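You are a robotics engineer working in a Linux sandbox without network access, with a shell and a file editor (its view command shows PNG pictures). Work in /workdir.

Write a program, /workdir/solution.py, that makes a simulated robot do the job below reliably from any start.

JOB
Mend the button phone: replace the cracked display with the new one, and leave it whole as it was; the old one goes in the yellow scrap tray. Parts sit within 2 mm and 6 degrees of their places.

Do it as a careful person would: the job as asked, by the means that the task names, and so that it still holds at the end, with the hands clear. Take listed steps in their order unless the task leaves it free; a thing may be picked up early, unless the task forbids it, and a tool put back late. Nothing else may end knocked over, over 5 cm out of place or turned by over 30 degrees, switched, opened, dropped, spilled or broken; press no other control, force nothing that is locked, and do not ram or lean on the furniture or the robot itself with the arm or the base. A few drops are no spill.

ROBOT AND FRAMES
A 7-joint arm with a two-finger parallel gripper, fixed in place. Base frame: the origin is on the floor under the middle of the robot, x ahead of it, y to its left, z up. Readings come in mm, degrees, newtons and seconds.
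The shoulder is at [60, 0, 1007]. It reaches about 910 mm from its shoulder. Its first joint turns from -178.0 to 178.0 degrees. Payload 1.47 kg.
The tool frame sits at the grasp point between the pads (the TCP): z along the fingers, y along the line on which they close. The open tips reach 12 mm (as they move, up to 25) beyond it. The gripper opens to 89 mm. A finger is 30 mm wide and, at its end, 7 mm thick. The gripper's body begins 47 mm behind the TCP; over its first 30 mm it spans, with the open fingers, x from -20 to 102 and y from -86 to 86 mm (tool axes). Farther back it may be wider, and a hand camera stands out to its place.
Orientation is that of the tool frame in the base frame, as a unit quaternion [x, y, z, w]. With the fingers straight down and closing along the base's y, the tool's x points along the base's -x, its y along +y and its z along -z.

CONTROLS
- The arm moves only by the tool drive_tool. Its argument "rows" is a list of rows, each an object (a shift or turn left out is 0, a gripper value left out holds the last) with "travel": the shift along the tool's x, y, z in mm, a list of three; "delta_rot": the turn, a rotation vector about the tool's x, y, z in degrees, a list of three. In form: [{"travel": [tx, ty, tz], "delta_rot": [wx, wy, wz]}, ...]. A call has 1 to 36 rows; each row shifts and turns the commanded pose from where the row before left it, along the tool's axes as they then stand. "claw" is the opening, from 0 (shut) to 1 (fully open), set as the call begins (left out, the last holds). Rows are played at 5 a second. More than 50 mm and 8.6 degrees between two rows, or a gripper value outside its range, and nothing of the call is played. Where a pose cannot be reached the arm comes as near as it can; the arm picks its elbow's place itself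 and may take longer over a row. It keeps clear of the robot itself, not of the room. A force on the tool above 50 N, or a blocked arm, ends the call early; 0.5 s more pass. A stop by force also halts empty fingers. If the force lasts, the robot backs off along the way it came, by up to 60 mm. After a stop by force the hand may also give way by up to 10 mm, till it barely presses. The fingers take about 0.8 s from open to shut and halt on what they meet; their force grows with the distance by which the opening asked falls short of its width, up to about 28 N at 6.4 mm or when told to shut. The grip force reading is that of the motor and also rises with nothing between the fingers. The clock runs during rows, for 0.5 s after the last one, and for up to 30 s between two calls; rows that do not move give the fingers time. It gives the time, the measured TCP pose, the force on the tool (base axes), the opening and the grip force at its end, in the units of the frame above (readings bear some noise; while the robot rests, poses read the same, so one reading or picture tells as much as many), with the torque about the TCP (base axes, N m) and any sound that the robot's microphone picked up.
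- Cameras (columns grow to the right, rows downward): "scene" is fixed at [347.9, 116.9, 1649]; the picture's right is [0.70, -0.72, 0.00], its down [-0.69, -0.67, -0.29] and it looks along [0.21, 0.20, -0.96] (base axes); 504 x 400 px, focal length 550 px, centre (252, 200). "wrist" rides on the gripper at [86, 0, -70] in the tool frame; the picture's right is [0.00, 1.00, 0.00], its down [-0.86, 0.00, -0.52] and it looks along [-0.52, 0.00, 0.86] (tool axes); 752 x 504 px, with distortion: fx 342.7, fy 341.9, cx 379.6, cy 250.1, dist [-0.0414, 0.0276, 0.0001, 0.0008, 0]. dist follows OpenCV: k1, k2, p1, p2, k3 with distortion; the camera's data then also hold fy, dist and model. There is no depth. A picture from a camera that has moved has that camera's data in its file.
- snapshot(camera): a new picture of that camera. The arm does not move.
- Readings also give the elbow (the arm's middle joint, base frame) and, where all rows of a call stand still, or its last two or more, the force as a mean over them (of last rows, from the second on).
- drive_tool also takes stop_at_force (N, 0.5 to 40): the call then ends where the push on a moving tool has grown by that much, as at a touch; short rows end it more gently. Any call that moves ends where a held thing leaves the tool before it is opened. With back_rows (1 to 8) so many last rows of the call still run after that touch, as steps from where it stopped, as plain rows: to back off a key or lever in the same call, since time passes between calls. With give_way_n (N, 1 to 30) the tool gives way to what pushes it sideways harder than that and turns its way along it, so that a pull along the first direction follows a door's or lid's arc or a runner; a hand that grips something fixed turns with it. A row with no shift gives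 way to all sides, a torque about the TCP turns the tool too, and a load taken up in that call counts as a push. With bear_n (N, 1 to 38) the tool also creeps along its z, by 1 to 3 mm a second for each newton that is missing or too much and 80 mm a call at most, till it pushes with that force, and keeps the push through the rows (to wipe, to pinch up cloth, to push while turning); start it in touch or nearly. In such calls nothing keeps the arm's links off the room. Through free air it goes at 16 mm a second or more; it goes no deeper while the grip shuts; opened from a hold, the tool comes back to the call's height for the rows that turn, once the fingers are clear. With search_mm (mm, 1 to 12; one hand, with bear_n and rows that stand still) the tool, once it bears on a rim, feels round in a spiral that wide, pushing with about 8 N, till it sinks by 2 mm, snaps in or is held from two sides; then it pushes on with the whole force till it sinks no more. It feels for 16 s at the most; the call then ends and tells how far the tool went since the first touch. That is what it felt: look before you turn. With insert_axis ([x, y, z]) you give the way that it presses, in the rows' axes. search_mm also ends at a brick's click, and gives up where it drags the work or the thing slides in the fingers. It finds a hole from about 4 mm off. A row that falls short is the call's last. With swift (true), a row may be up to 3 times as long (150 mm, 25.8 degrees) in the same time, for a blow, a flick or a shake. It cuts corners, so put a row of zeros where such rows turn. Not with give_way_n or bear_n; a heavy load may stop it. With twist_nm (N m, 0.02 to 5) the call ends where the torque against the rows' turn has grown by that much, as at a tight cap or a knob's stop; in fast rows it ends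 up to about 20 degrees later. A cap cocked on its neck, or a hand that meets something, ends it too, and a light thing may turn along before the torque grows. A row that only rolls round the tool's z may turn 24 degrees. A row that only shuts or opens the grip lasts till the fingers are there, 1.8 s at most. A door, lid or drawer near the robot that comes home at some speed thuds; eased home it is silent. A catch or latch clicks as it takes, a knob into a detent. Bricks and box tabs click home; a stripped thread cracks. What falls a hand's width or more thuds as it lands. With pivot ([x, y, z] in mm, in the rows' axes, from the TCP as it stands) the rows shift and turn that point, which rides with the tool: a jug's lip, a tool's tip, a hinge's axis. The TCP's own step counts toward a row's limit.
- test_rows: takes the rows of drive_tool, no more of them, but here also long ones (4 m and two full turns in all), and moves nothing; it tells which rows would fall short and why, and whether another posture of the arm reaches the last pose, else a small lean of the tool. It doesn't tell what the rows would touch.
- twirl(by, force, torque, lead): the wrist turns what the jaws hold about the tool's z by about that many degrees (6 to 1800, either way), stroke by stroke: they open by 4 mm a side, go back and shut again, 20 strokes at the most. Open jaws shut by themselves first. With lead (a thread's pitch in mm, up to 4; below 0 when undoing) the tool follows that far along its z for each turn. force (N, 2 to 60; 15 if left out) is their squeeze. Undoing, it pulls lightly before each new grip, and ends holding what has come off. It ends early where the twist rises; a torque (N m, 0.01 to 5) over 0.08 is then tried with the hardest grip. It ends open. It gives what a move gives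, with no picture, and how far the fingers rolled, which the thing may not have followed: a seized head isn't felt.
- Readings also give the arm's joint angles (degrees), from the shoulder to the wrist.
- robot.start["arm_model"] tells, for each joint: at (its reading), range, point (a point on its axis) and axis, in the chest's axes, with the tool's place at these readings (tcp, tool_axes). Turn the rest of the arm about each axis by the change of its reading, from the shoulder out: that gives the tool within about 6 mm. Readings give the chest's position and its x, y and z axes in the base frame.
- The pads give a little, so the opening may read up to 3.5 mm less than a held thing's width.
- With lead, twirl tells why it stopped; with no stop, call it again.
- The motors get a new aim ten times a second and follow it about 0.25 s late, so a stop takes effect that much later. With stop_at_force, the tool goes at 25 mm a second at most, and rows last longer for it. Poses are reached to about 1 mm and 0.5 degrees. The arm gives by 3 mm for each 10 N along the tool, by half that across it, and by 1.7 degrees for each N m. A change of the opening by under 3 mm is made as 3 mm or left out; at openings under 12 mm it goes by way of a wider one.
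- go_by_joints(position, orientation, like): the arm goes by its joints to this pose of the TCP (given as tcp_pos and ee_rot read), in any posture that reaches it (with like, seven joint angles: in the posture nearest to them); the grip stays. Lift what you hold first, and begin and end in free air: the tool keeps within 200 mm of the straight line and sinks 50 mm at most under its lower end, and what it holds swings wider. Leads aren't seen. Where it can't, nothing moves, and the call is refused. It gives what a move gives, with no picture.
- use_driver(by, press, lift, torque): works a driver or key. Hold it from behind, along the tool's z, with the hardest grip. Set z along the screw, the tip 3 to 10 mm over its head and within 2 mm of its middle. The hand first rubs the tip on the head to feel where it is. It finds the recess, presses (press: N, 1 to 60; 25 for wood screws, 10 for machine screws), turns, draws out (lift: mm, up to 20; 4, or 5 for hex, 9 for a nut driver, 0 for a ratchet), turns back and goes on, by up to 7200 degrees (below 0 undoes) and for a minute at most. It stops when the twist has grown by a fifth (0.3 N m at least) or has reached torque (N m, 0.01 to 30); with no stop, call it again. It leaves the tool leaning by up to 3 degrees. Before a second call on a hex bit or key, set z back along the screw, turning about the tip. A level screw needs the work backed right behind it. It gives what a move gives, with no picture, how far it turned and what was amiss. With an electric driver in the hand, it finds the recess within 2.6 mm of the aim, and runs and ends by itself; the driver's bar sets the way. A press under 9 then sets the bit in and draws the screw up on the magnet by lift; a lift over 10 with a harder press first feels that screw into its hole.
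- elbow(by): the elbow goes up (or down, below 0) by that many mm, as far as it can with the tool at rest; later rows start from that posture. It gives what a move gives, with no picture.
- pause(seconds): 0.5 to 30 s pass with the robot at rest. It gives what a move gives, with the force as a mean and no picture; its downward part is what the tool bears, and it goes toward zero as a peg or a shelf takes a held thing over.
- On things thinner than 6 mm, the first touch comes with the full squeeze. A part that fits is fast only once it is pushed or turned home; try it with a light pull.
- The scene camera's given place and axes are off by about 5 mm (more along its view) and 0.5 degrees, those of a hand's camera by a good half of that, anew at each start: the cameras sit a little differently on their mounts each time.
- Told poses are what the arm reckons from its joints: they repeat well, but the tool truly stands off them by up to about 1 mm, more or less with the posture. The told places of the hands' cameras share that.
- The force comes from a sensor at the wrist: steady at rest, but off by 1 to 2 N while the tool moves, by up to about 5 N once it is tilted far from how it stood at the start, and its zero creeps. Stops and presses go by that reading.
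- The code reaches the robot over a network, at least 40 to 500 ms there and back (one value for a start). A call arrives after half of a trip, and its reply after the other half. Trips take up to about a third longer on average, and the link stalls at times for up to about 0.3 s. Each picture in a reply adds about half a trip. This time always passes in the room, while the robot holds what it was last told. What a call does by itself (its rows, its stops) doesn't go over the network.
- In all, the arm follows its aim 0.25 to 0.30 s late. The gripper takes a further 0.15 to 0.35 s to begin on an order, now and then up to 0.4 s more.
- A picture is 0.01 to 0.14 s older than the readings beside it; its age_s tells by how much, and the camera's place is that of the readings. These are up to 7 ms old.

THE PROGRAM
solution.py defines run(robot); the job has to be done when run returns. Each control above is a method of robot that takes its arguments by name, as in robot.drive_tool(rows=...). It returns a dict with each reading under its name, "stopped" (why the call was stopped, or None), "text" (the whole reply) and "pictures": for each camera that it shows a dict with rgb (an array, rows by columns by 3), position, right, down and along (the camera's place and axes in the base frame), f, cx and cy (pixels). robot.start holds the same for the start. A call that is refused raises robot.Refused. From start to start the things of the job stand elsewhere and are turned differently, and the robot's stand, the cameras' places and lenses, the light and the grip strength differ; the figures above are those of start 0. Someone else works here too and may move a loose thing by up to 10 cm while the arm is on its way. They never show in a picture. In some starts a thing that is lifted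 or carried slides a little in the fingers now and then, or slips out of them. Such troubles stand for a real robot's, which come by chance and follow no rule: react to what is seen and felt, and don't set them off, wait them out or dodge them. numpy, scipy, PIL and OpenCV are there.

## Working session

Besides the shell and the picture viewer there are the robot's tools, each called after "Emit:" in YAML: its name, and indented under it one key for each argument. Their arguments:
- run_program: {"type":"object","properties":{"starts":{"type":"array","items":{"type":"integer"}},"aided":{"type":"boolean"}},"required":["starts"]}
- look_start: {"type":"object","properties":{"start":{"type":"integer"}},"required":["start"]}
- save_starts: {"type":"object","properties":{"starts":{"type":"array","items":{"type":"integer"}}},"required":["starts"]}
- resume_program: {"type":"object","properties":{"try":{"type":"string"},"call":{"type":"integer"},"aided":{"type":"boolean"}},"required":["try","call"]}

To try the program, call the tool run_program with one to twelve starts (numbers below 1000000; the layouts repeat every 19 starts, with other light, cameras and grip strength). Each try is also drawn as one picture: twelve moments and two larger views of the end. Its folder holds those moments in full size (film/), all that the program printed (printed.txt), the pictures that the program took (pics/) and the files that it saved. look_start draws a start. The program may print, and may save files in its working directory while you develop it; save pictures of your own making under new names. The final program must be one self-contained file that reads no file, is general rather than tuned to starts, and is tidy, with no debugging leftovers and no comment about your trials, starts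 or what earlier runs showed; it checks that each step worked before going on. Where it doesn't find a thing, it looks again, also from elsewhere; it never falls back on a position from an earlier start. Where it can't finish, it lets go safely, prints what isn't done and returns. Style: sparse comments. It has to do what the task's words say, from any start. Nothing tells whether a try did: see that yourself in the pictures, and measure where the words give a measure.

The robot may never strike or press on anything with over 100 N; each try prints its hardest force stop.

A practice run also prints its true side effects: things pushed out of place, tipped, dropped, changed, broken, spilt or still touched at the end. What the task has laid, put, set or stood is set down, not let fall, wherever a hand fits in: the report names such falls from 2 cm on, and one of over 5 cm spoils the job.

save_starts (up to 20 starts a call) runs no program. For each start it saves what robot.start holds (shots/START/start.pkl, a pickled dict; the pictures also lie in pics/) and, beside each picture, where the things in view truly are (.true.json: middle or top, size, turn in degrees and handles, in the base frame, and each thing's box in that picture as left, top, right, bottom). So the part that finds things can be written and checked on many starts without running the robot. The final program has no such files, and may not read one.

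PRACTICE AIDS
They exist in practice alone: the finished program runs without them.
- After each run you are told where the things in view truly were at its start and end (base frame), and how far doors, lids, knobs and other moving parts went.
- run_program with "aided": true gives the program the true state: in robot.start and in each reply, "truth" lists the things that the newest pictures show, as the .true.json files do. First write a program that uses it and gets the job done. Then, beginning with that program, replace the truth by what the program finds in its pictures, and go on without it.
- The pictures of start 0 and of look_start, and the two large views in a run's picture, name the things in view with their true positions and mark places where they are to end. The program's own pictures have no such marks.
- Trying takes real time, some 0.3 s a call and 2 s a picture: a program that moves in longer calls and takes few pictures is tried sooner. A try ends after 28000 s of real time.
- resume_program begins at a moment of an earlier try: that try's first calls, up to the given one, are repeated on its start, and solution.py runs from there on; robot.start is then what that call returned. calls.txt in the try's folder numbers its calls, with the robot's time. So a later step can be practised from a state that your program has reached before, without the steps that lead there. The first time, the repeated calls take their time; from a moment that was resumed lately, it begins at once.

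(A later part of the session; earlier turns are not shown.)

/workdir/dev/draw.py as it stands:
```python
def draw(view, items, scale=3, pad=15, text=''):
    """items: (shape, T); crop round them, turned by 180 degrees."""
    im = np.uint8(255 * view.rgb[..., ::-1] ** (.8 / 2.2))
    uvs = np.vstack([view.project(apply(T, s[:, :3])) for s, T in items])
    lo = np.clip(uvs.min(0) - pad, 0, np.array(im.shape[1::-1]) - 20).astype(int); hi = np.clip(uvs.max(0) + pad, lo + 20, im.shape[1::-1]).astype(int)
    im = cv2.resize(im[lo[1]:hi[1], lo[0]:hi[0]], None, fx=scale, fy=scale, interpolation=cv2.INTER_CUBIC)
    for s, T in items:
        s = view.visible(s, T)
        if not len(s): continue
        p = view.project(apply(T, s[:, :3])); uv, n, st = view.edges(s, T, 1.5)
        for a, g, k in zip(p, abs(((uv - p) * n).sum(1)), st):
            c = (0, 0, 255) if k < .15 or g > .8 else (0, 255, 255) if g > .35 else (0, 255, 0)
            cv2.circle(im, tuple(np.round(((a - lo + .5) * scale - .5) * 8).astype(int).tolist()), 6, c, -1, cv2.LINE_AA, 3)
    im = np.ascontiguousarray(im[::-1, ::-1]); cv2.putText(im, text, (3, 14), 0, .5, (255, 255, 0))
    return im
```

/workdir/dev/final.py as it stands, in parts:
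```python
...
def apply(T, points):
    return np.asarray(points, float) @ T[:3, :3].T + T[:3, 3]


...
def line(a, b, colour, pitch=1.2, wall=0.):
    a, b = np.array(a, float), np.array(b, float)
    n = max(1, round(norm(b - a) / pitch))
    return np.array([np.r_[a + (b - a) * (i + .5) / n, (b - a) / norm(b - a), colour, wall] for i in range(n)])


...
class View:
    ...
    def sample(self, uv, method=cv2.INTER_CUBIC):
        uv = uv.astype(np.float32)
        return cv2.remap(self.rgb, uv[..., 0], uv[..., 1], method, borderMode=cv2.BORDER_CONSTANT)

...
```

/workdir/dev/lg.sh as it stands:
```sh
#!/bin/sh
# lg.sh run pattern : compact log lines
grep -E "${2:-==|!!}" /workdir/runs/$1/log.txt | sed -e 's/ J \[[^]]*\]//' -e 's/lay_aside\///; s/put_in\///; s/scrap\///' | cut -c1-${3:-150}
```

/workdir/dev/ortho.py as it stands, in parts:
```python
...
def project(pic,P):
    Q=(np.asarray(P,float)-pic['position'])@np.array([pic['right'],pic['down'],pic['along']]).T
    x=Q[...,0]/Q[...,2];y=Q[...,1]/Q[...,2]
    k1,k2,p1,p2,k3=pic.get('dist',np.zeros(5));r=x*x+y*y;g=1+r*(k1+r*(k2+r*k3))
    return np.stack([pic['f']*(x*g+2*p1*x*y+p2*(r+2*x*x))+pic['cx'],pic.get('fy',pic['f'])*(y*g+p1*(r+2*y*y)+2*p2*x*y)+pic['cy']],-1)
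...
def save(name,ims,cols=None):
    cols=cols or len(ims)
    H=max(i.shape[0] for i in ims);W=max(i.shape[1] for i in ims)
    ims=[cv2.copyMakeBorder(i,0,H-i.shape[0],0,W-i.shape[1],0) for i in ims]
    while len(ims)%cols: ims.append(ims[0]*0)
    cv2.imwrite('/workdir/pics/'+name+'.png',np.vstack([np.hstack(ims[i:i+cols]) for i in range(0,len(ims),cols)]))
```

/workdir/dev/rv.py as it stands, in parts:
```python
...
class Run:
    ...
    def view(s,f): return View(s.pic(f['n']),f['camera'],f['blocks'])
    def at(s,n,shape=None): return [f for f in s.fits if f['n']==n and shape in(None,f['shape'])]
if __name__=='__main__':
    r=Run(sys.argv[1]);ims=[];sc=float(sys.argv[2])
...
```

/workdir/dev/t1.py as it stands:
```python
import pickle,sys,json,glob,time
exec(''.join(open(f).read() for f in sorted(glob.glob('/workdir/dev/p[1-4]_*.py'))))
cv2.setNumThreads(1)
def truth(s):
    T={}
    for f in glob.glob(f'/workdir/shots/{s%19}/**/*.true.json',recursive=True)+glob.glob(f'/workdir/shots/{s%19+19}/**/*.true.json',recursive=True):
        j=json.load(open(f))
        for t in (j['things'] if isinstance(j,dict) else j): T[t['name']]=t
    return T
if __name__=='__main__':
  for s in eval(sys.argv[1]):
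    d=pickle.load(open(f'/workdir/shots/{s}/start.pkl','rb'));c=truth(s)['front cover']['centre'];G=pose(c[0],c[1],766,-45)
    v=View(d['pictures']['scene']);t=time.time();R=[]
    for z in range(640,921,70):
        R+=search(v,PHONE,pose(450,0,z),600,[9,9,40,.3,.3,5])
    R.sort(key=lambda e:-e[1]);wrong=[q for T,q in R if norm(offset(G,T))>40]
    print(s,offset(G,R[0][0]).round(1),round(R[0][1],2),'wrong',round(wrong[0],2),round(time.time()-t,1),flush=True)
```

```bash
cd /workdir/dev && ./lg.sh 017_start3 "==|   v[0-9]+ " 130 | sed -n 1,140p
```

```text
   v1 find_phone:search PHONE 0.88 [529.43 335.40 768.97 -0.21 -0.08 -45.23] hand [-201.58 190.12 -242.83 -0.10 -0.20 44.88] [0.88
   v7 find_phone/confirm_phone:search PHONE 0.93 [530.19 345.27 766.73 0.20 -0.13 -45.07] hand [-6.98 37.65 -111.93 0.27 0.07 0.16
== STEP lay_aside front cover
   v9 find COVER 0.99 [0.01 -0.45 -4.40 0.41 -0.12 -0.03] hand [-1.28 -0.56 -56.67 0.40 0.13 -0.38] 
   v10 pick COVER 0.98 [-0.02 -0.46 -4.30 0.25 -0.25 -0.10] hand [-0.28 -0.07 -31.36 0.23 0.01 0.06] 
   v11 pick COVER 0.98 [-0.03 -0.51 -4.27 0.12 -0.24 -0.07] hand [-0.01 -0.15 -25.04 0.35 -0.59 0.09] 
   v12 pick/watch COVER 0.83 [0.07 -0.56 18.65 0.19 -0.16 -0.10] hand [0.08 -0.25 -25.12 0.31 -0.46 0.06] 
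   v13 watch COVER 0.73 [-100.26 -131.89 18.13 0.30 -0.83 -0.13] hand [0.09 -0.31 -25.04 0.24 -0.68 0.03] 
== STEP lay_aside keypad
   v15 find KEYPAD 0.92 [-0.14 -28.89 -0.52 0.30 0.01 0.01] hand [-0.23 -0.28 -52.19 0.30 0.01 0.02] 
   v16 pick KEYPAD 0.94 [-0.16 -29.19 -0.53 0.20 -0.18 -0.10] hand [0.18 0.55 -30.50 0.20 -0.18 -0.09] 
   v17 pick KEYPAD 0.90 [-0.13 -28.71 -0.64 0.33 -0.12 0.06] hand [0.07 0.18 -24.71 0.33 -0.12 0.07] 
   v18 pick/watch KEYPAD 0.90 [-0.29 -28.06 10.31 0.43 -0.14 -0.06] hand [0.05 0.55 -25.05 0.43 -0.14 -0.05] 
   v19 watch KEYPAD 0.90 [-2.17 -132.16 11.32 0.46 -0.11 -0.02] hand [0.03 0.54 -25.05 0.46 -0.11 -0.01] 
== STEP lay_aside bezel
   v21 find BEZEL 0.98 [-0.04 20.33 -0.27 -0.04 0.29 0.02] hand [-0.00 -0.63 -51.74 -0.04 0.29 0.04] 
   v22 pick BEZEL 0.98 [-0.17 20.27 -0.26 -0.04 -0.25 -0.03] hand [-0.06 0.09 -30.43 -0.04 -0.25 -0.02] 
   v23 pick BEZEL 0.98 [-0.21 20.23 -0.24 0.27 0.16 0.05] hand [0.26 0.12 -24.51 0.27 0.16 0.06] 
   v24 pick/watch BEZEL 0.94 [-0.50 20.73 10.13 0.62 0.11 0.03] hand [0.04 0.55 -25.04 0.62 0.11 0.04] 
   v25 watch BEZEL 0.90 [-188.88 -130.63 11.79 0.49 0.05 0.08] hand [0.07 0.51 -24.98 0.49 0.05 0.10] 
== STEP scrap cracked display
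   v26 seek_tray:search TRAY 0.84 [-149.87 -10.57 -22.98 0.27 0.12 179.62] hand [39.27 120.52 -73.94 0.27 0.12 179.63] [0.84 0.84 
   v27 seek_tray:search TRAY 0.90 [-160.36 -0.24 -25.93 -0.21 -0.60 179.86] hand [-8.98 11.90 -136.01 -0.19 -0.39 169.62] [0.90 0.
   v28 find DISPLAY 1.00 [-0.13 21.00 -0.50 0.31 0.10 -0.06] hand [-0.14 -0.12 -51.97 0.05 0.08 0.32] 
   v29 pick DISPLAY 0.99 [-0.43 20.99 -0.63 0.47 -0.04 -0.20] hand [-0.45 -0.31 -30.60 0.21 -0.06 -0.29] 
   v30 pick DISPLAY 0.98 [-0.17 20.74 -0.47 0.32 -0.20 -0.06] hand [-0.01 -0.00 -24.34 0.67 0.03 0.21] 
   v31 pick/watch DISPLAY 0.91 [-0.10 20.84 10.19 0.47 -0.26 -0.30] hand [0.05 0.52 -24.57 0.82 -0.03 -0.03] 
   v32 watch DISPLAY 0.88 [-160.09 -0.31 11.85 0.69 -0.25 11.03] hand [0.06 0.53 -24.61 0.76 -0.37 -0.08] 
   v32 scrap:search TRAY 0.88 [-160.49 -0.47 -25.51 0.40 0.06 -0.15] hand [-0.33 0.51 -61.98 0.51 -0.02 -11.26] [0.88 0.87 0.46 0.
   v33 find DISPLAY 0.97 [-160.55 -0.47 -22.46 0.28 -0.12 10.96] hand [-0.79 -0.74 -74.32 0.17 -0.09 -0.15] 
   v33 scrap:search TRAY 0.90 [-160.21 -0.31 -25.70 -0.10 -0.71 179.76] hand [-0.42 -0.65 -77.57 -0.10 -0.50 168.64] [0.90 0.89 0.
== STEP put_in new display
   v34 seek/spot:search DISPLAY 0.98 [94.24 22.12 -15.47 0.15 0.44 -1.61] hand [-35.13 21.07 -125.50 0.21 0.30 -1.71] [0.98 0.97 0
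   v34 seek/spot:search DISPLAY 0.97 [94.26 22.05 -15.35 0.08 0.38 -1.60] hand [-35.11 21.01 -125.38 0.14 0.23 -1.69] [0.97 0.73 0
   v34 seek/spot:search DISPLAY 0.97 [94.29 21.98 -15.21 0.00 0.29 -1.60] hand [-35.08 20.93 -125.25 0.07 0.15 -1.69] [0.97 0.97 0
   v34 seek/spot:search DISPLAY 0.97 [94.31 21.93 -15.14 -0.05 0.24 -1.58] hand [-35.07 20.89 -125.18 0.02 0.10 -1.67] [0.97 0.97 
   v35 find DISPLAY 1.00 [94.32 22.06 -15.49 0.16 -0.31 -1.72] hand [0.20 -0.26 -66.26 0.19 -0.57 -0.11] 
   v36 pick DISPLAY 1.00 [94.00 21.95 -15.23 0.29 0.02 -1.64] hand [-0.16 0.36 -30.20 0.22 0.17 -0.03] 
   v37 pick DISPLAY 1.00 [94.18 21.88 -15.52 0.27 0.07 -1.63] hand [-0.15 -0.48 -24.19 0.20 0.22 -0.03] 
   v38 pick/watch DISPLAY 0.87 [94.22 21.86 11.13 0.64 -1.50 -1.62] hand [0.09 -0.29 -23.84 0.60 -1.34 -0.01] 
   v39 align/watch DISPLAY 0.94 [0.58 20.94 11.28 0.37 -1.11 -0.30] hand [0.10 -0.37 -23.79 0.39 -1.36 -0.04] 
   v39 align/refit_phone BOARD 0.97 [-0.04 -0.03 -0.34 0.03 -0.07 -0.08] hand [-0.38 -21.33 -35.42 0.05 -0.32 0.19] 
   v40 align/watch DISPLAY 0.92 [-0.17 21.10 11.54 0.39 -1.03 -0.23] hand [0.10 -0.31 -23.85 0.44 -1.35 -0.04] 
   v40 align/refit_phone BOARD 0.96 [-0.15 -0.15 0.21 -0.02 0.02 -0.01] hand [0.25 -21.55 -35.20 0.03 -0.31 0.19] 
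   v41 align/watch DISPLAY 0.91 [-0.52 20.46 11.39 0.53 -1.22 -0.24] hand [0.10 -0.31 -23.80 0.56 -1.52 -0.05] 
   v41 align/refit_phone BOARD 0.97 [0.01 -0.07 -0.19 0.02 -0.00 -0.02] hand [0.75 -20.83 -35.40 0.05 -0.31 0.16] 
   v42 align/watch DISPLAY 0.93 [0.39 20.63 11.46 0.51 -1.21 -0.21] hand [0.10 -0.29 -23.82 0.56 -1.52 -0.04] 
   v42 align/refit_phone BOARD 0.96 [-0.05 -0.02 -0.19 -0.00 -0.01 0.02] hand [-0.22 -20.93 -35.49 0.04 -0.32 0.18] 
   v43 align/watch DISPLAY 0.91 [0.30 20.48 11.69 0.54 -1.11 -0.18] hand [0.09 -0.31 -23.78 0.58 -1.43 -0.00] 
   v43 align/refit_phone BOARD 0.96 [-0.03 -0.01 0.06 0.00 0.01 0.01] hand [-0.11 -20.79 -35.43 0.05 -0.31 0.19] 
   v44 sits DISPLAY 0.98 [0.35 20.99 -0.12 0.26 -0.16 -0.11] hand [0.06 -0.30 -24.53 0.30 -0.48 0.07] 
   v44 sits/refit_phone BOARD 0.94 [0.07 0.16 -0.06 0.00 0.01 0.02] hand [-0.15 -21.13 -24.49 0.05 -0.30 0.20] 
== SEAT new display True [0.29 0.23 -0.06 0.25 -0.17 -0.13]
== STEP put_in bezel
   v45 find BEZEL 0.99 [-189.04 -130.79 -25.88 0.18 -0.27 -0.16] hand [0.00 0.95 -77.19 0.40 -0.14 -0.32] 
   v46 pick BEZEL 1.00 [-189.10 -131.15 -25.70 0.26 0.02 -0.13] hand [-0.07 0.29 -29.91 0.49 0.15 -0.29] 
   v47 pick BEZEL 0.97 [-189.21 -131.03 -25.71 0.18 0.15 0.03] hand [0.07 -0.37 -24.02 -0.04 0.08 0.24] 
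   v48 pick/watch BEZEL 0.88 [-188.80 -130.81 11.11 0.73 -0.15 -0.09] hand [0.09 -0.24 -24.69 0.50 -0.21 0.11] 
   v49 align/watch BEZEL 0.95 [-0.20 20.66 11.10 0.70 -0.12 -0.25] hand [0.03 -0.03 -24.87 0.47 -0.18 -0.04] 
   v49 align/refit_phone BOARD 0.97 [0.21 -0.27 0.14 -0.01 -0.02 0.07] hand [0.52 -21.00 -35.75 -0.24 -0.09 0.27] 
   v50 align/watch BEZEL 0.93 [0.14 20.84 11.04 0.78 -0.19 0.16] hand [0.03 -0.09 -24.80 0.44 -0.23 -0.04] 
   v50 align/refit_phone BOARD 0.96 [-0.05 0.36 -0.19 0.02 0.01 -0.07] hand [-0.22 -20.64 -35.90 -0.32 -0.04 -0.26] 
   v51 sits BEZEL 0.97 [-0.14 19.96 0.30 0.06 0.11 0.32] hand [-0.03 -0.49 -24.21 -0.15 0.04 0.01] 
   v51 sits/refit_phone BOARD 0.95 [-0.23 -0.33 0.24 0.01 0.03 0.04] hand [-0.24 -20.78 -24.20 -0.20 -0.05 -0.26] 
== SEAT bezel True [0.11 -0.31 0.05 0.05 0.09 0.27]
== STEP put_in keypad
   v52 find KEYPAD 0.95 [-1.85 -132.32 -26.12 0.13 -0.06 -0.23] hand [1.35 0.23 -78.13 0.57 -0.38 0.12] 
   v53 pick KEYPAD 0.92 [-1.91 -132.42 -25.92 0.34 0.05 -0.16] hand [-0.28 -0.23 -30.54 0.44 0.12 0.09] 
   v54 pick KEYPAD 0.94 [-1.93 -132.09 -25.98 0.40 -0.16 -0.09] hand [-0.12 -0.08 -24.20 0.09 -0.16 0.16] 
   v55 pick/watch KEYPAD 0.87 [-1.71 -131.75 10.87 0.53 -0.17 -0.35] hand [0.08 0.18 -24.55 0.29 -0.33 -0.11] 
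   v56 align/watch KEYPAD 0.88 [-0.26 -28.96 11.17 0.10 -0.49 0.16] hand [0.07 0.29 -24.64 0.35 -0.36 -0.11] 
   v56 align/refit_phone JIG 0.83 [0.35 0.32 0.14 0.02 0.03 0.03] hand [0.80 29.61 -35.55 0.27 0.17 -0.23] 
   v57 align/watch KEYPAD 0.89 [-0.16 -29.02 11.03 0.01 -0.51 0.15] hand [0.06 0.19 -24.56 0.28 -0.35 -0.08] 
   v57 align/refit_phone JIG 0.82 [-0.15 -0.02 0.09 0.00 0.00 -0.00] hand [0.15 29.25 -35.37 0.27 0.17 -0.23] 
   v58 sits KEYPAD 0.89 [0.09 -29.14 -0.40 0.15 -0.15 0.18] hand [0.01 -0.22 -24.41 0.43 0.02 -0.05] 
   v58 sits/refit_phone JIG 0.77 [0.13 -0.01 0.06 0.00 -0.00 -0.01] hand [0.16 28.92 -23.80 0.27 0.17 -0.24] 
== SEAT keypad True [-0.03 -0.24 -0.26 0.15 -0.15 0.20]
== STEP put_in front cover
   v59 find COVER 0.95 [-99.63 -131.74 -25.71 0.31 0.09 -0.20] hand [0.06 0.40 -77.89 0.43 0.20 -0.29] 
   v60 pick COVER 0.90 [-99.67 -132.10 -25.76 0.16 -0.03 -0.05] hand [0.24 0.20 -31.65 0.24 -0.03 0.22] 
   v61 pick COVER 0.89 [-99.79 -131.68 -25.97 0.14 -0.12 -0.08] hand [-0.03 -0.09 -25.35 0.22 -0.12 0.18] 
   v62 pick/watch COVER 0.77 [-99.47 -132.34 18.53 0.12 0.00 -0.15] hand [0.01 -0.10 -25.25 0.20 0.01 0.11] 
   v63 align/watch COVER 0.84 [-0.25 0.97 19.37 0.53 0.34 -0.13] hand [-0.00 -0.07 -25.33 0.27 0.11 0.14] 
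   v63 align/refit_phone JIG 0.86 [-0.11 0.08 -0.16 -0.08 -0.01 -0.12] hand [0.22 -1.04 -44.85 -0.34 -0.24 0.15] 
   v64 align/watch COVER 0.82 [-0.05 -0.61 19.22 0.61 0.27 -0.03] hand [0.01 -0.05 -25.34 0.27 0.04 0.12] 
   v64 align/refit_phone JIG 0.81 [-0.07 -0.09 -0.17 0.01 0.00 -0.03] hand [0.08 0.35 -44.73 -0.34 -0.23 0.11] 
   v65 sits COVER 0.94 [0.14 -0.39 -2.57 0.25 0.18 -0.07] hand [0.07 -0.14 -25.40 -0.09 -0.05 0.04] 
   v65 sits/refit_phone JIG 0.75 [0.15 -0.18 0.12 0.05 0.00 0.05] hand [0.07 0.08 -22.71 -0.28 -0.23 0.17] 
== SEAT front cover True [-0.01 -0.01 1.41 0.20 0.18 -0.13]
   v66 find COVER 0.99 [0.19 0.01 -3.95 0.24 -0.08 0.04] hand [0.01 0.29 -56.46 0.14 -0.14 0.20] 
   v66 sits COVER 0.99 [0.18 0.01 -3.95 0.24 -0.09 0.04] hand [0.01 0.29 -56.46 0.15 -0.15 0.20] 
   v66 sits/refit_phone JIG 0.91 [0.26 0.19 0.23 0.01 -0.01 0.03] hand [0.08 0.49 -52.28 -0.08 -0.07 0.20] 
== SEAT front cover True [-0.08 0.01 -0.08 0.22 -0.08 0.00]
== STEP None None
```

```bash
cd /workdir/dev && python3 rv.py 017_start3 2.2 2 21:200,60,550,504 28:200,60,550,504
```

```text
(no output)
```

View /workdir/pics/a.png

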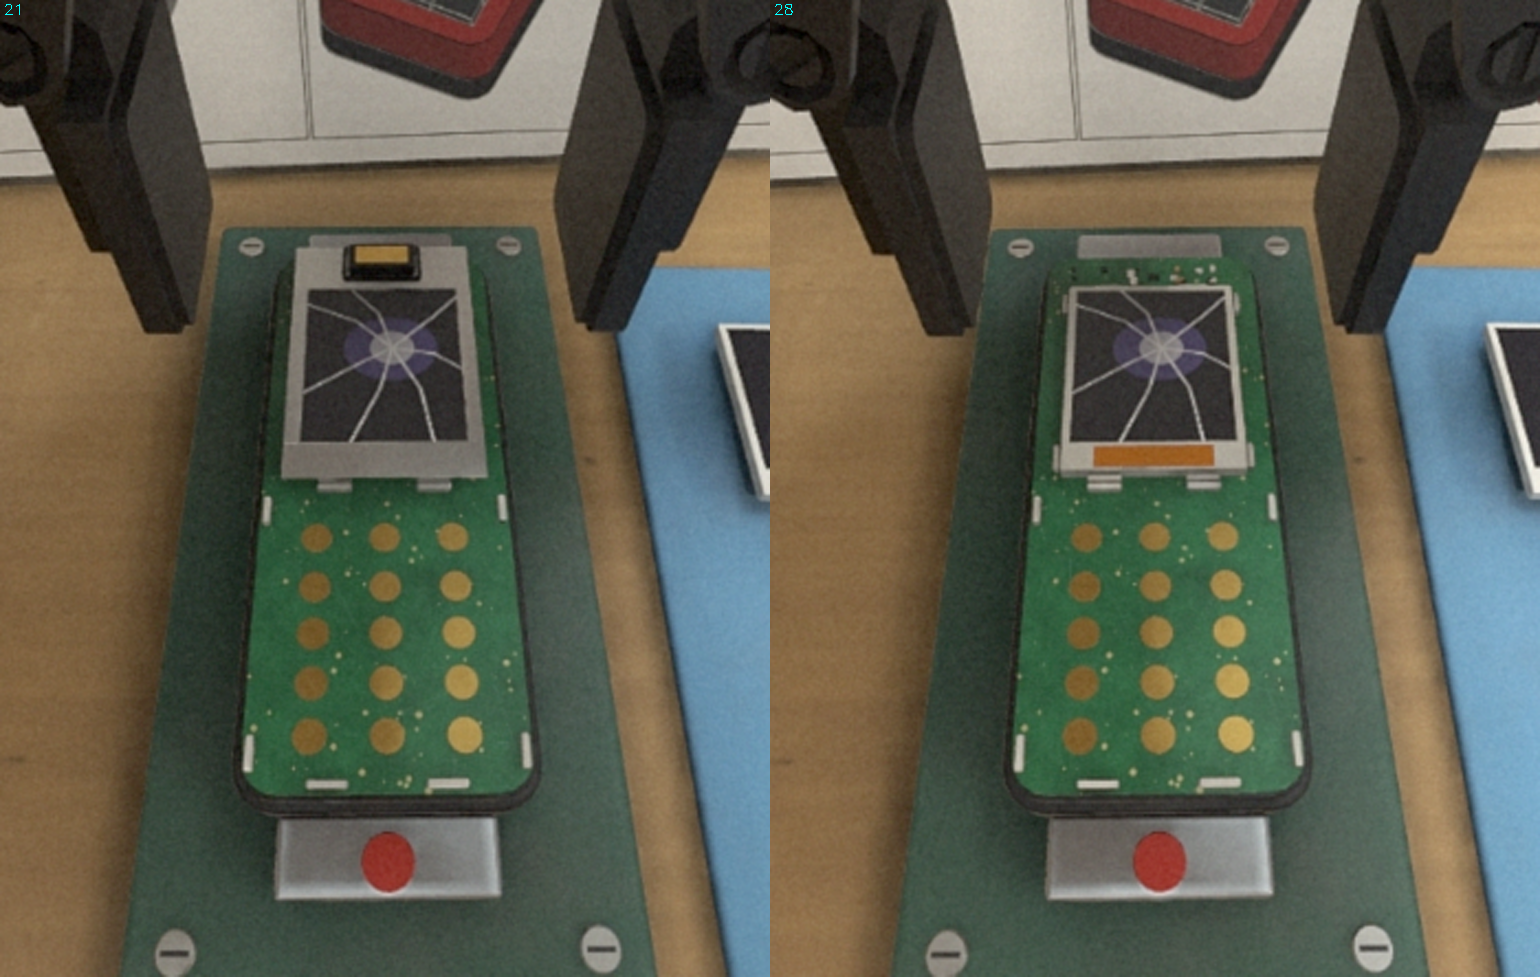

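```bash
cd /workdir/dev && ./lg.sh 017_start4 "." 140 | grep -n -A22 "the bezel slipped" | cut -c1-150; ./lg.sh 017_start0 "." 140 | grep -n -m1 -A34 "the bezel slipped" | cut -c1-150
```

```text
184:!! SETBACK ('the bezel slipped out',)
185-139 294s let_go/open_hand [70.3 -133.2 33.8 -0.4 0.0 -0.1] F [0.1 0.1 0.1] w 41.6 0.1
186-140 296s rise [70.0 -133.3 50.7 -0.4 0.0 -0.1] F [0.3 0.1 0.1] w 41.6 0.0
187-== STEP put_in bezel
188-141 297s find/travel [70.0 -133.6 50.9 -0.1 0.1 0.2] F [-0.1 0.1 -0.3] w 41.6 0.0
189-142 299s find [70.0 -133.6 50.8 -0.1 0.1 0.2] F [0.1 0.2 0.0] w 59.6 0.0
190-      truth display bezel [72.6 -131.7 -24.5 -2.8] 0
191-      truth earpiece [79.7 -134.5 -24.5 -178.8] 180
192-   v45 find BEZEL 0.22 [67.93 -135.29 11.79 6.20 -2.62 -2.21] hand [-2.02 -1.62 -39.06 6.31 -2.69 -2.43] 
193-   v45 find/spot:search BEZEL 0.99 [72.95 -135.23 -26.99 -0.05 -0.35 -3.26] hand [3.04 -1.50 -77.84 0.07 -0.41 -3.49] [0.99 0.74 0.62 0.61 0
194-   v45 find/spot:search BEZEL 0.99 [72.95 -135.24 -26.97 -0.07 -0.35 -3.26] hand [3.04 -1.52 -77.81 0.05 -0.41 -3.49] [0.99 0.70 0.60 0.58 0
195-   v45 find/spot:search BEZEL 0.62 [7.88 -139.49 -10.72 0.78 1.05 -0.42] hand [-62.07 -5.54 -61.65 0.90 0.98 -0.65] [0.62 0.57 0.56 0.47 0.4
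196-   v45 find/spot:search BEZEL 0.67 [9.72 -141.84 -7.14 -3.32 -4.71 178.24] hand [-60.24 -7.90 -58.07 -3.42 -4.87 178.01] [0.67 0.59 0.45 0.3
197-144 304s find/travel [73.3 -135.8 52.0 -0.1 0.1 -3.3] F [-0.1 0.1 -0.3] w 59.6 0.1
198-145 306s find [73.3 -135.8 52.0 -0.1 0.1 -3.3] F [0.1 0.3 -0.2] w 59.6 0.0
199-   v46 find BEZEL 1.00 [72.81 -135.53 -26.92 0.13 -0.27 -3.24] hand [-0.38 0.44 -78.97 0.25 -0.33 0.09] 
200-147 308s pick [73.3 -135.8 52.0 -0.1 0.1 -3.3] F [0.2 0.1 0.1] w 47.6 0.1
201-148 312s pick [73.7 -135.7 2.7 -0.1 0.1 -3.3] F [-0.1 -0.1 -0.1] w 47.2 0.0
202-149 313s pick [72.3 -135.3 2.9 -0.1 0.1 -3.3] F [0.5 0.1 -0.2] w 47.6 0.1
203-150 315s pick [73.4 -135.1 2.7 -0.1 0.1 -3.3] F [-0.1 0.2 0.1] w 47.6 0.0
204-   v47 pick BEZEL 0.99 [72.86 -135.46 -26.55 -0.05 -0.06 -3.26] hand [-0.47 -0.30 -29.29 0.07 -0.12 0.06] 
205-152 318s pick [72.1 -135.8 -1.7 0.4 0.2 -3.2] F [-0.3 0.3 0.3] w 47.6 0.0
206-153 319s pick [72.2 -136.8 -2.6 0.4 0.2 -3.3] F [0.2 0.1 -0.5] w 47.2 0.0
192:!! SETBACK ('the bezel slipped out',)
193-146 282s let_go/open_hand [20.6 -44.2 36.2 0.1 -0.0 0.0] F [0.4 -0.7 -0.7] w 41.6 0.1
194-147 284s rise [20.3 -44.4 50.9 0.1 -0.0 0.0] F [0.4 -0.7 -0.4] w 41.6 0.0
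195-== STEP put_in bezel
196-148 285s find/travel [21.0 -44.4 51.6 0.1 -0.0 0.0] F [0.6 -0.8 -0.5] w 41.6 0.2
197-149 286s find [21.1 -44.4 51.6 0.1 -0.0 0.0] F [0.6 -0.7 -0.5] w 59.6 0.1
198-      truth display bezel [38.3 -42.8 -13.4 -0.0] 38
199-      truth earpiece [86.4 -13.1 -24.4 45.0] 0
200-   v46 find BEZEL 0.39 [18.50 -45.21 8.93 -2.17 0.61 -0.43] hand [-2.58 -0.84 -42.64 -2.27 0.64 -0.43] 
201-   v46 find/spot:search BEZEL 0.74 [-3.97 51.56 -21.10 -1.40 0.45 0.31] hand [-25.06 95.87 -72.83 -1.50 0.48 0.31] [0.74 0.69 0.61 0.51 0.50
202-   v46 find/spot:search BEZEL 0.73 [-2.09 43.46 -15.28 -1.35 1.72 -179.99] hand [-23.18 87.79 -66.99 1.40 -1.57 179.99] [0.73 0.72 0.64 0.52
203-   v46 find/spot:search BEZEL 0.79 [-3.00 22.94 -1.93 -1.84 0.13 0.16] hand [-24.09 67.29 -53.60 -1.93 0.16 0.16] [0.79 0.76 0.71 0.54 0.45]
204-   v46 find/spot:search BEZEL 0.71 [3.67 11.27 6.01 -2.34 0.30 0.31] hand [-17.41 55.63 -45.65 -2.43 0.34 0.31] [0.71 0.70 0.51 0.47 0.36]
205-151 292s find/travel [-3.4 23.8 50.8 -0.1 -0.1 0.5] F [0.5 -0.6 -0.7] w 59.6 0.1
206-152 293s find [-3.4 23.7 50.9 -0.1 -0.1 0.5] F [0.5 -0.7 -0.6] w 59.6 0.0
207-   v47 find BEZEL 0.83 [-3.03 20.00 0.34 -1.92 -0.26 0.11] hand [0.23 -3.69 -50.53 -1.87 -0.16 -0.40] 
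208-   v47 sits BEZEL 0.83 [-3.03 20.00 0.35 -1.93 -0.27 0.11] hand [0.23 -3.70 -50.53 -1.87 -0.17 -0.40] 
209-   v47 sits/refit_phone BOARD 0.97 [0.10 0.19 0.35 -0.00 -0.01 0.01] hand [3.19 -23.53 -50.55 0.05 0.08 -0.50] 
210-      MISFIT [-3.13 -0.79 0.00 -1.93 -0.25 0.10]
211-== SEAT bezel False [-3.13 -0.79 0.00 -1.93 -0.25 0.10]
212-154 295s pick [-3.5 23.5 50.5 -0.1 -0.1 0.5] F [0.4 -0.6 -0.5] w 47.7 0.1
213-155 297s pick [-3.4 20.2 30.4 -2.1 0.0 -0.0] F [0.3 -0.7 -0.5] w 47.7 0.0
214-   v48 pick BEZEL 0.77 [-3.22 19.65 -0.47 -1.15 -0.23 -0.05] hand [0.20 0.56 -30.89 0.97 -0.26 -0.05] 
215-157 300s pick [-3.1 19.5 24.2 -0.1 -0.1 -0.0] F [0.3 -0.7 -0.5] w 47.7 0.1
216-   v49 pick BEZEL 0.79 [-3.06 19.43 -0.79 -0.34 -0.14 -0.07] hand [0.03 -0.07 -25.01 -0.29 -0.06 -0.06] 
217-159 302s pick [-0.9 19.4 24.4 -0.1 -0.3 -0.1] F [2.5 -2.6 -0.3] w 34.0 1.4
218-!! SETBACK ('the fingers did not close on the bezel',)
219-160 303s let_go/open_hand [-3.1 19.8 23.7 -0.1 -0.3 -0.1] F [0.3 -0.5 -0.4] w 44.1 0.1
220-161 305s rise [-2.5 20.2 50.8 -0.0 -0.3 -0.1] F [0.3 -0.8 -0.6] w 44.1 0.0
221-== STEP put_in bezel
222-162 306s find/travel [-3.5 18.9 51.9 -0.0 0.3 -0.1] F [0.3 -0.7 -0.6] w 44.1 0.0
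223-163 308s find [-3.4 19.0 51.9 -0.0 0.3 -0.1] F [0.3 -0.7 -0.6] w 58.8 0.0
224-   v50 find BEZEL 0.82 [-2.70 17.16 3.01 -3.43 -0.07 -0.17] hand [0.94 -1.77 -48.91 -3.40 -0.36 -0.07] 
225-   v50 sits BEZEL 0.82 [-2.70 17.15 3.03 -3.44 -0.07 -0.17] hand [0.94 -1.78 -48.89 -3.41 -0.36 -0.07] 
226-   v50 sits/refit_phone BOARD 0.96 [-0.11 -0.38 -0.14 0.01 0.01 -0.05] hand [3.58 -19.30 -52.06 0.04 -0.27 0.07] 
```

```bash
cd /workdir/dev && python3 rv.py 017_start0 3 2 46:300,120,560,340 017_start4/46:250,160,510,380 017_start4/47:250,100,510,320 017_start4/49:250,100,510,320
```

```text
(no output)
```

View /workdir/pics/a.png

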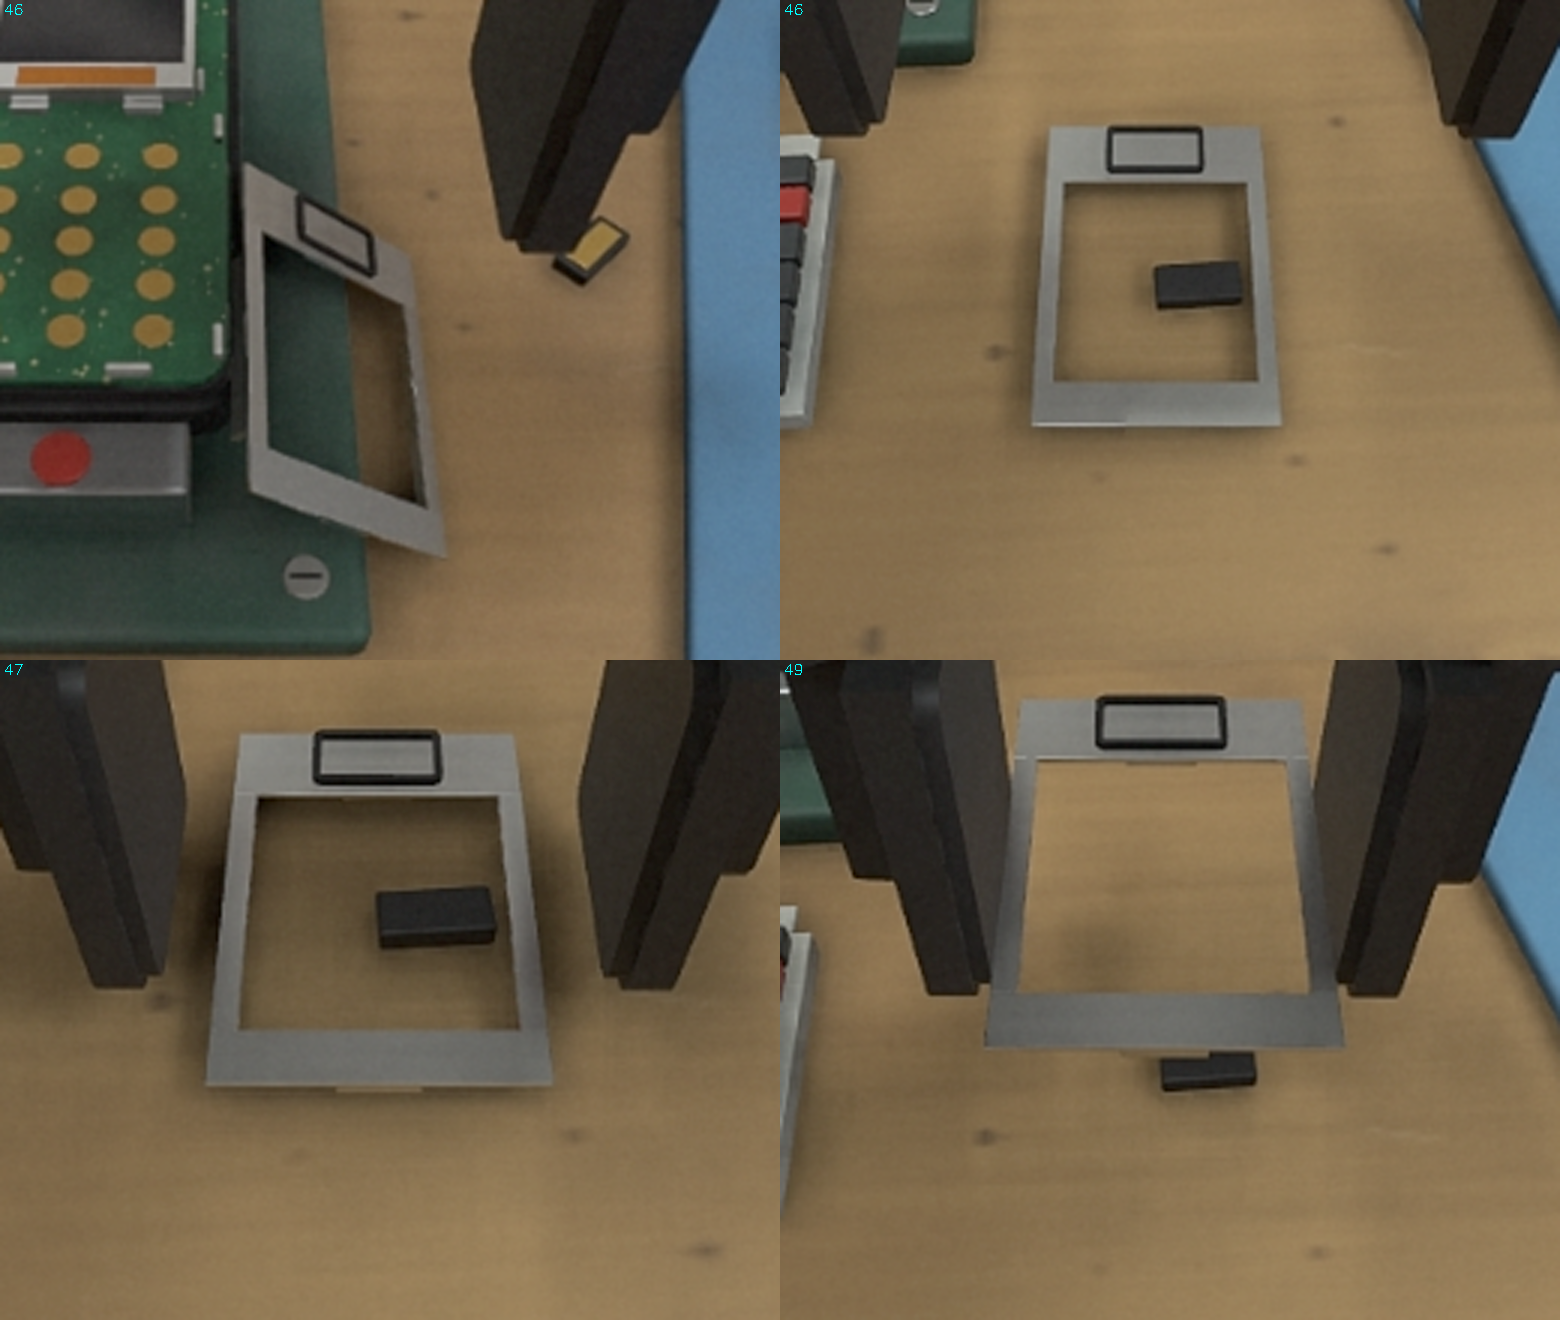

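```bash
cd /workdir/dev && cat ortho.py t1.py draw.py && cat > o1.py <<'E'
from rv import *
def plan(r,n,T,half=(32,66),cell=.1,grid=5):
    f=r.at(n)[0]; v=r.view(f)
    xs=np.arange(-half[0],half[0],cell); ys=np.arange(half[1],-half[1],-cell)
    g=np.stack(np.broadcast_arrays(xs,ys[:,None],0),-1)
    im=v.sample(v.project(apply(T,g))).clip(0,1)**(1/2.6)
    im=np.ascontiguousarray(np.uint8(255*im)[...,::-1])
    for y in range(-60,61,grid):
        j=int((half[1]-y)/cell); cv2.line(im,(0,j),(12,j),(0,255,255)); cv2.putText(im,str(y),(14,j+4),0,.4,(0,255,255))
    for x in range(-30,31,grid):
        i=int((half[0]+x)/cell); cv2.line(im,(i,0),(i,12),(0,255,255)); cv2.putText(im,str(x),(i-8,24),0,.4,(0,255,255))
    return im
if __name__=='__main__':
    r=Run('017_start3'); ph=r.at(44,'BOARD')[0]['T']
    save('a',[plan(r,28,ph),plan(r,30,ph)],2)
E
python3 o1.py
```

```text
import sys,pickle,cv2,numpy as np
sys.path.insert(0,'/workdir/dev')
from base import rz
def project(pic,P):
    Q=(np.asarray(P,float)-pic['position'])@np.array([pic['right'],pic['down'],pic['along']]).T
    x=Q[...,0]/Q[...,2];y=Q[...,1]/Q[...,2]
    k1,k2,p1,p2,k3=pic.get('dist',np.zeros(5));r=x*x+y*y;g=1+r*(k1+r*(k2+r*k3))
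    return np.stack([pic['f']*(x*g+2*p1*x*y+p2*(r+2*x*x))+pic['cx'],pic.get('fy',pic['f'])*(y*g+p1*(r+2*y*y)+2*p2*x*y)+pic['cy']],-1)
def load(run,n):
    import glob
    return pickle.load(open(glob.glob(f'/workdir/runs/{run}*/{n}.pkl')[0],'rb'))
def ortho(pic,c,yaw,z,xr,yr,s=8,grid=10,plane='z'):
    X,Y=np.meshgrid(np.arange(xr[0],xr[1],1/s),np.arange(yr[1],yr[0],-1/s))
    L={'z':[X,Y,X*0+z],'x':[X*0+z,X,Y],'y':[X,X*0+z,Y]}[plane]
    P=np.stack(L,-1)@rz(yaw).T+[c[0],c[1],0]
    uv=project(pic,P).astype(np.float32)
    im=cv2.remap(pic['rgb'][...,::-1],uv[...,0],uv[...,1],cv2.INTER_CUBIC)
    im=np.clip(255*(im/255.)**0.75,0,255).astype(np.uint8)
    if grid:
      o=im.copy()
      for x in range(int(np.ceil(xr[0]/grid))*grid,int(xr[1]),grid):
        u=int(round((x-xr[0])*s));cv2.line(o,(u,0),(u,9999),(0,255,255),1);cv2.putText(im,str(x),(u+2,12),0,.4,(0,255,255));cv2.putText(o,str(x),(u+2,12),0,.4,(0,255,255))
      for y in range(int(np.ceil(yr[0]/grid))*grid,int(yr[1]),grid):
        v=int(round((yr[1]-y)*s));cv2.line(o,(0,v),(9999,v),(0,255,255),1);cv2.putText(im,str(y),(2,v-2),0,.4,(0,255,255));cv2.putText(o,str(y),(2,v-2),0,.4,(0,255,255))
      im=cv2.addWeighted(im,.7,o,.3,0)
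    return im
def save(name,ims,cols=None):
    cols=cols or len(ims)
    H=max(i.shape[0] for i in ims);W=max(i.shape[1] for i in ims)
    ims=[cv2.copyMakeBorder(i,0,H-i.shape[0],0,W-i.shape[1],0) for i in ims]
    while len(ims)%cols: ims.append(ims[0]*0)
    cv2.imwrite('/workdir/pics/'+name+'.png',np.vstack([np.hstack(ims[i:i+cols]) for i in range(0,len(ims),cols)]))
import pickle,sys,json,glob,time
exec(''.join(open(f).read() for f in sorted(glob.glob('/workdir/dev/p[1-4]_*.py'))))
cv2.setNumThreads(1)
def truth(s):
    T={}
    for f in glob.glob(f'/workdir/shots/{s%19}/**/*.true.json',recursive=True)+glob.glob(f'/workdir/shots/{s%19+19}/**/*.true.json',recursive=True):
        j=json.load(open(f))
        for t in (j['things'] if isinstance(j,dict) else j): T[t['name']]=t
    return T
if __name__=='__main__':
  for s in eval(sys.argv[1]):
    d=pickle.load(open(f'/workdir/shots/{s}/start.pkl','rb'));c=truth(s)['front cover']['centre'];G=pose(c[0],c[1],766,-45)
    v=View(d['pictures']['scene']);t=time.time();R=[]
    for z in range(640,921,70):
        R+=search(v,PHONE,pose(450,0,z),600,[9,9,40,.3,.3,5])
    R.sort(key=lambda e:-e[1]);wrong=[q for T,q in R if norm(offset(G,T))>40]
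    print(s,offset(G,R[0][0]).round(1),round(R[0][1],2),'wrong',round(wrong[0],2),round(time.time()-t,1),flush=True)
def draw(view, items, scale=3, pad=15, text=''):
    """items: (shape, T); crop round them, turned by 180 degrees."""
    im = np.uint8(255 * view.rgb[..., ::-1] ** (.8 / 2.2))
    uvs = np.vstack([view.project(apply(T, s[:, :3])) for s, T in items])
    lo = np.clip(uvs.min(0) - pad, 0, np.array(im.shape[1::-1]) - 20).astype(int); hi = np.clip(uvs.max(0) + pad, lo + 20, im.shape[1::-1]).astype(int)
    im = cv2.resize(im[lo[1]:hi[1], lo[0]:hi[0]], None, fx=scale, fy=scale, interpolation=cv2.INTER_CUBIC)
    for s, T in items:
        s = view.visible(s, T)
        if not len(s): continue
        p = view.project(apply(T, s[:, :3])); uv, n, st = view.edges(s, T, 1.5)
        for a, g, k in zip(p, abs(((uv - p) * n).sum(1)), st):
            c = (0, 0, 255) if k < .15 or g > .8 else (0, 255, 255) if g > .35 else (0, 255, 0)
            cv2.circle(im, tuple(np.round(((a - lo + .5) * scale - .5) * 8).astype(int).tolist()), 6, c, -1, cv2.LINE_AA, 3)
    im = np.ascontiguousarray(im[::-1, ::-1]); cv2.putText(im, text, (3, 14), 0, .5, (255, 255, 0))
    return im
```

View /workdir/pics/a.png

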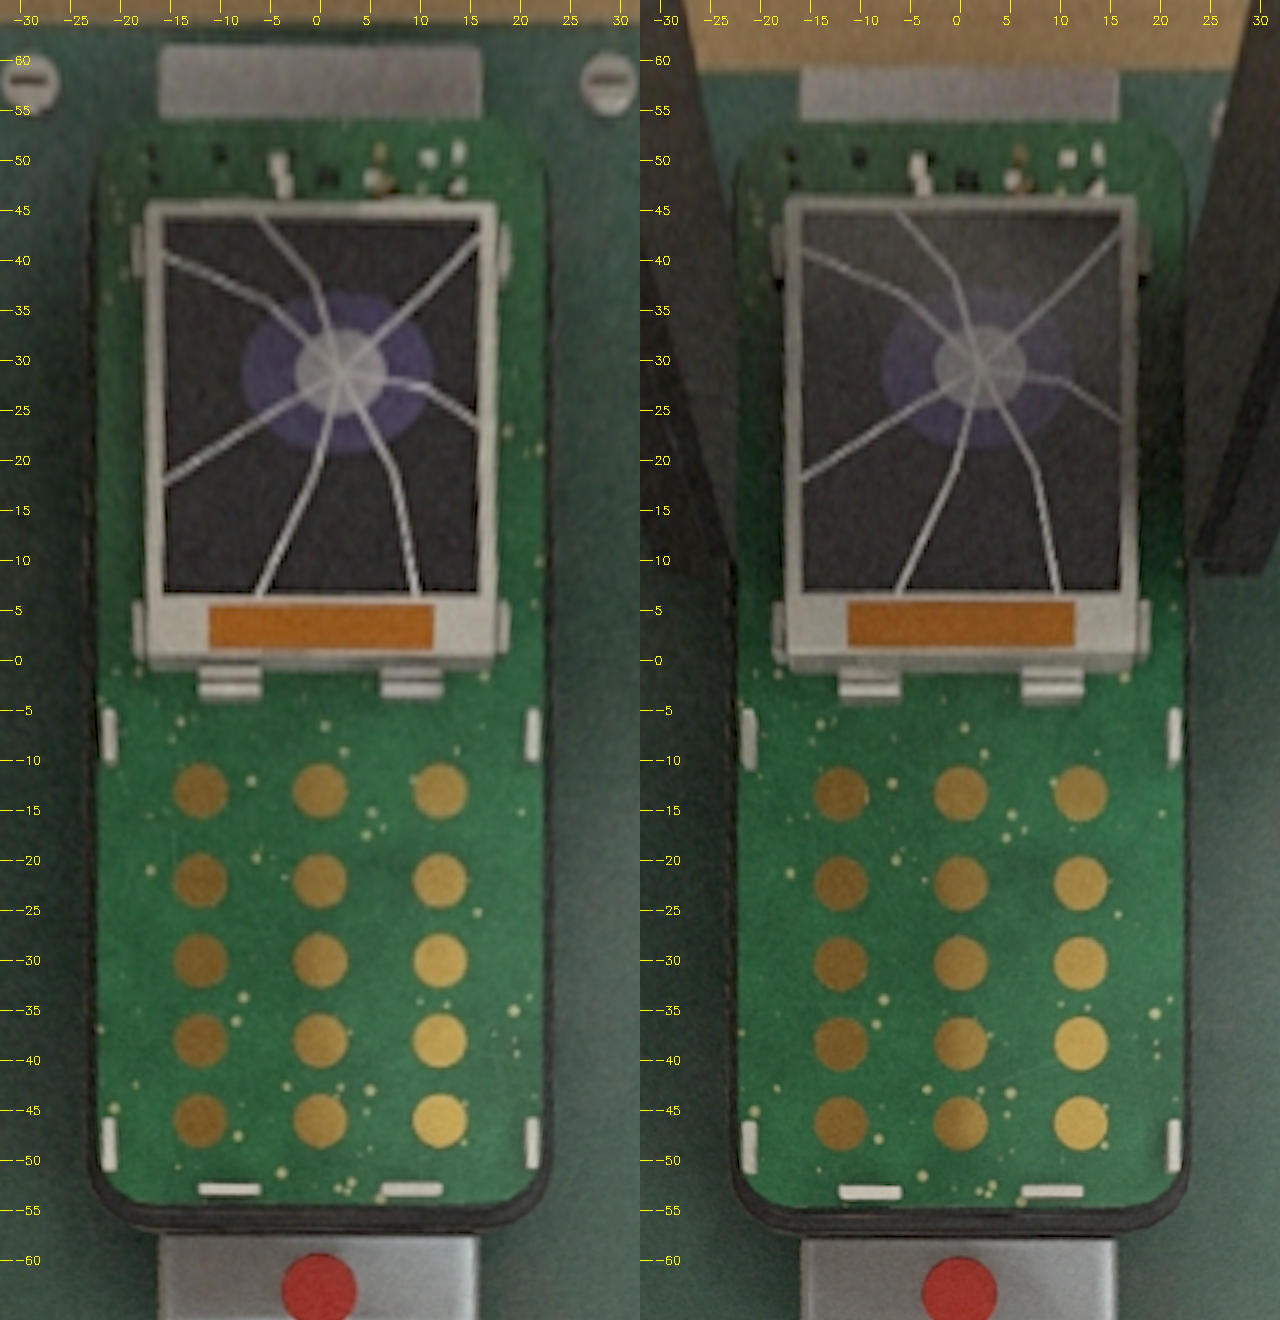

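```bash
cd /workdir/dev && python3 rv.py 017_start7 1 2 8:0,0,752,504 20:0,0,752,504 017_start5/8:0,0,752,504 017_start6/8:0,0,752,504; ./lg.sh 017_start7 "truth|==|!!" | head -40
```

```text
      truth new display [605.0 359.0 753.0 -53.0] 0
      truth display bezel [511.0 469.0 769.0 -45.0] 0
      truth keypad [476.0 433.0 771.0 -45.0] 0
      truth front cover [494.0 451.0 768.0 -45.0] 0
      truth cracked display [509.0 466.0 768.0 -45.0] 0
      truth display rest [584.0 295.0 745.0 -53.0] 0
      truth scrap tray [381.0 564.0 751.0 -45.0] 0
      truth button phone leaflet [655.0 587.0 873.0 -44.0] 0
      truth torch lens [667.0 122.0 746.0 -45.0] 0
== STEP lay_aside front cover
      truth earpiece [-0.1 47.2 5.6 0.0] 0
      truth front cover [-0.8 -1.6 24.6 0.0] 0
      truth front cover [-0.1 -142.3 24.6 90.0] 1
      truth port cover [424.2 -111.1 -22.4 0.0] 0
== STEP lay_aside keypad
      truth front cover [0.6 -141.6 -20.4 90.0] 0
      truth keypad [-0.1 -26.4 15.6 0.0] 0
      truth keypad [-108.3 -150.2 15.6 90.0] 0
== STEP lay_aside bezel
      truth keypad [-108.3 -150.2 -21.4 90.0] 0
!! FAILURE ('there is no room for the bezel',)
```

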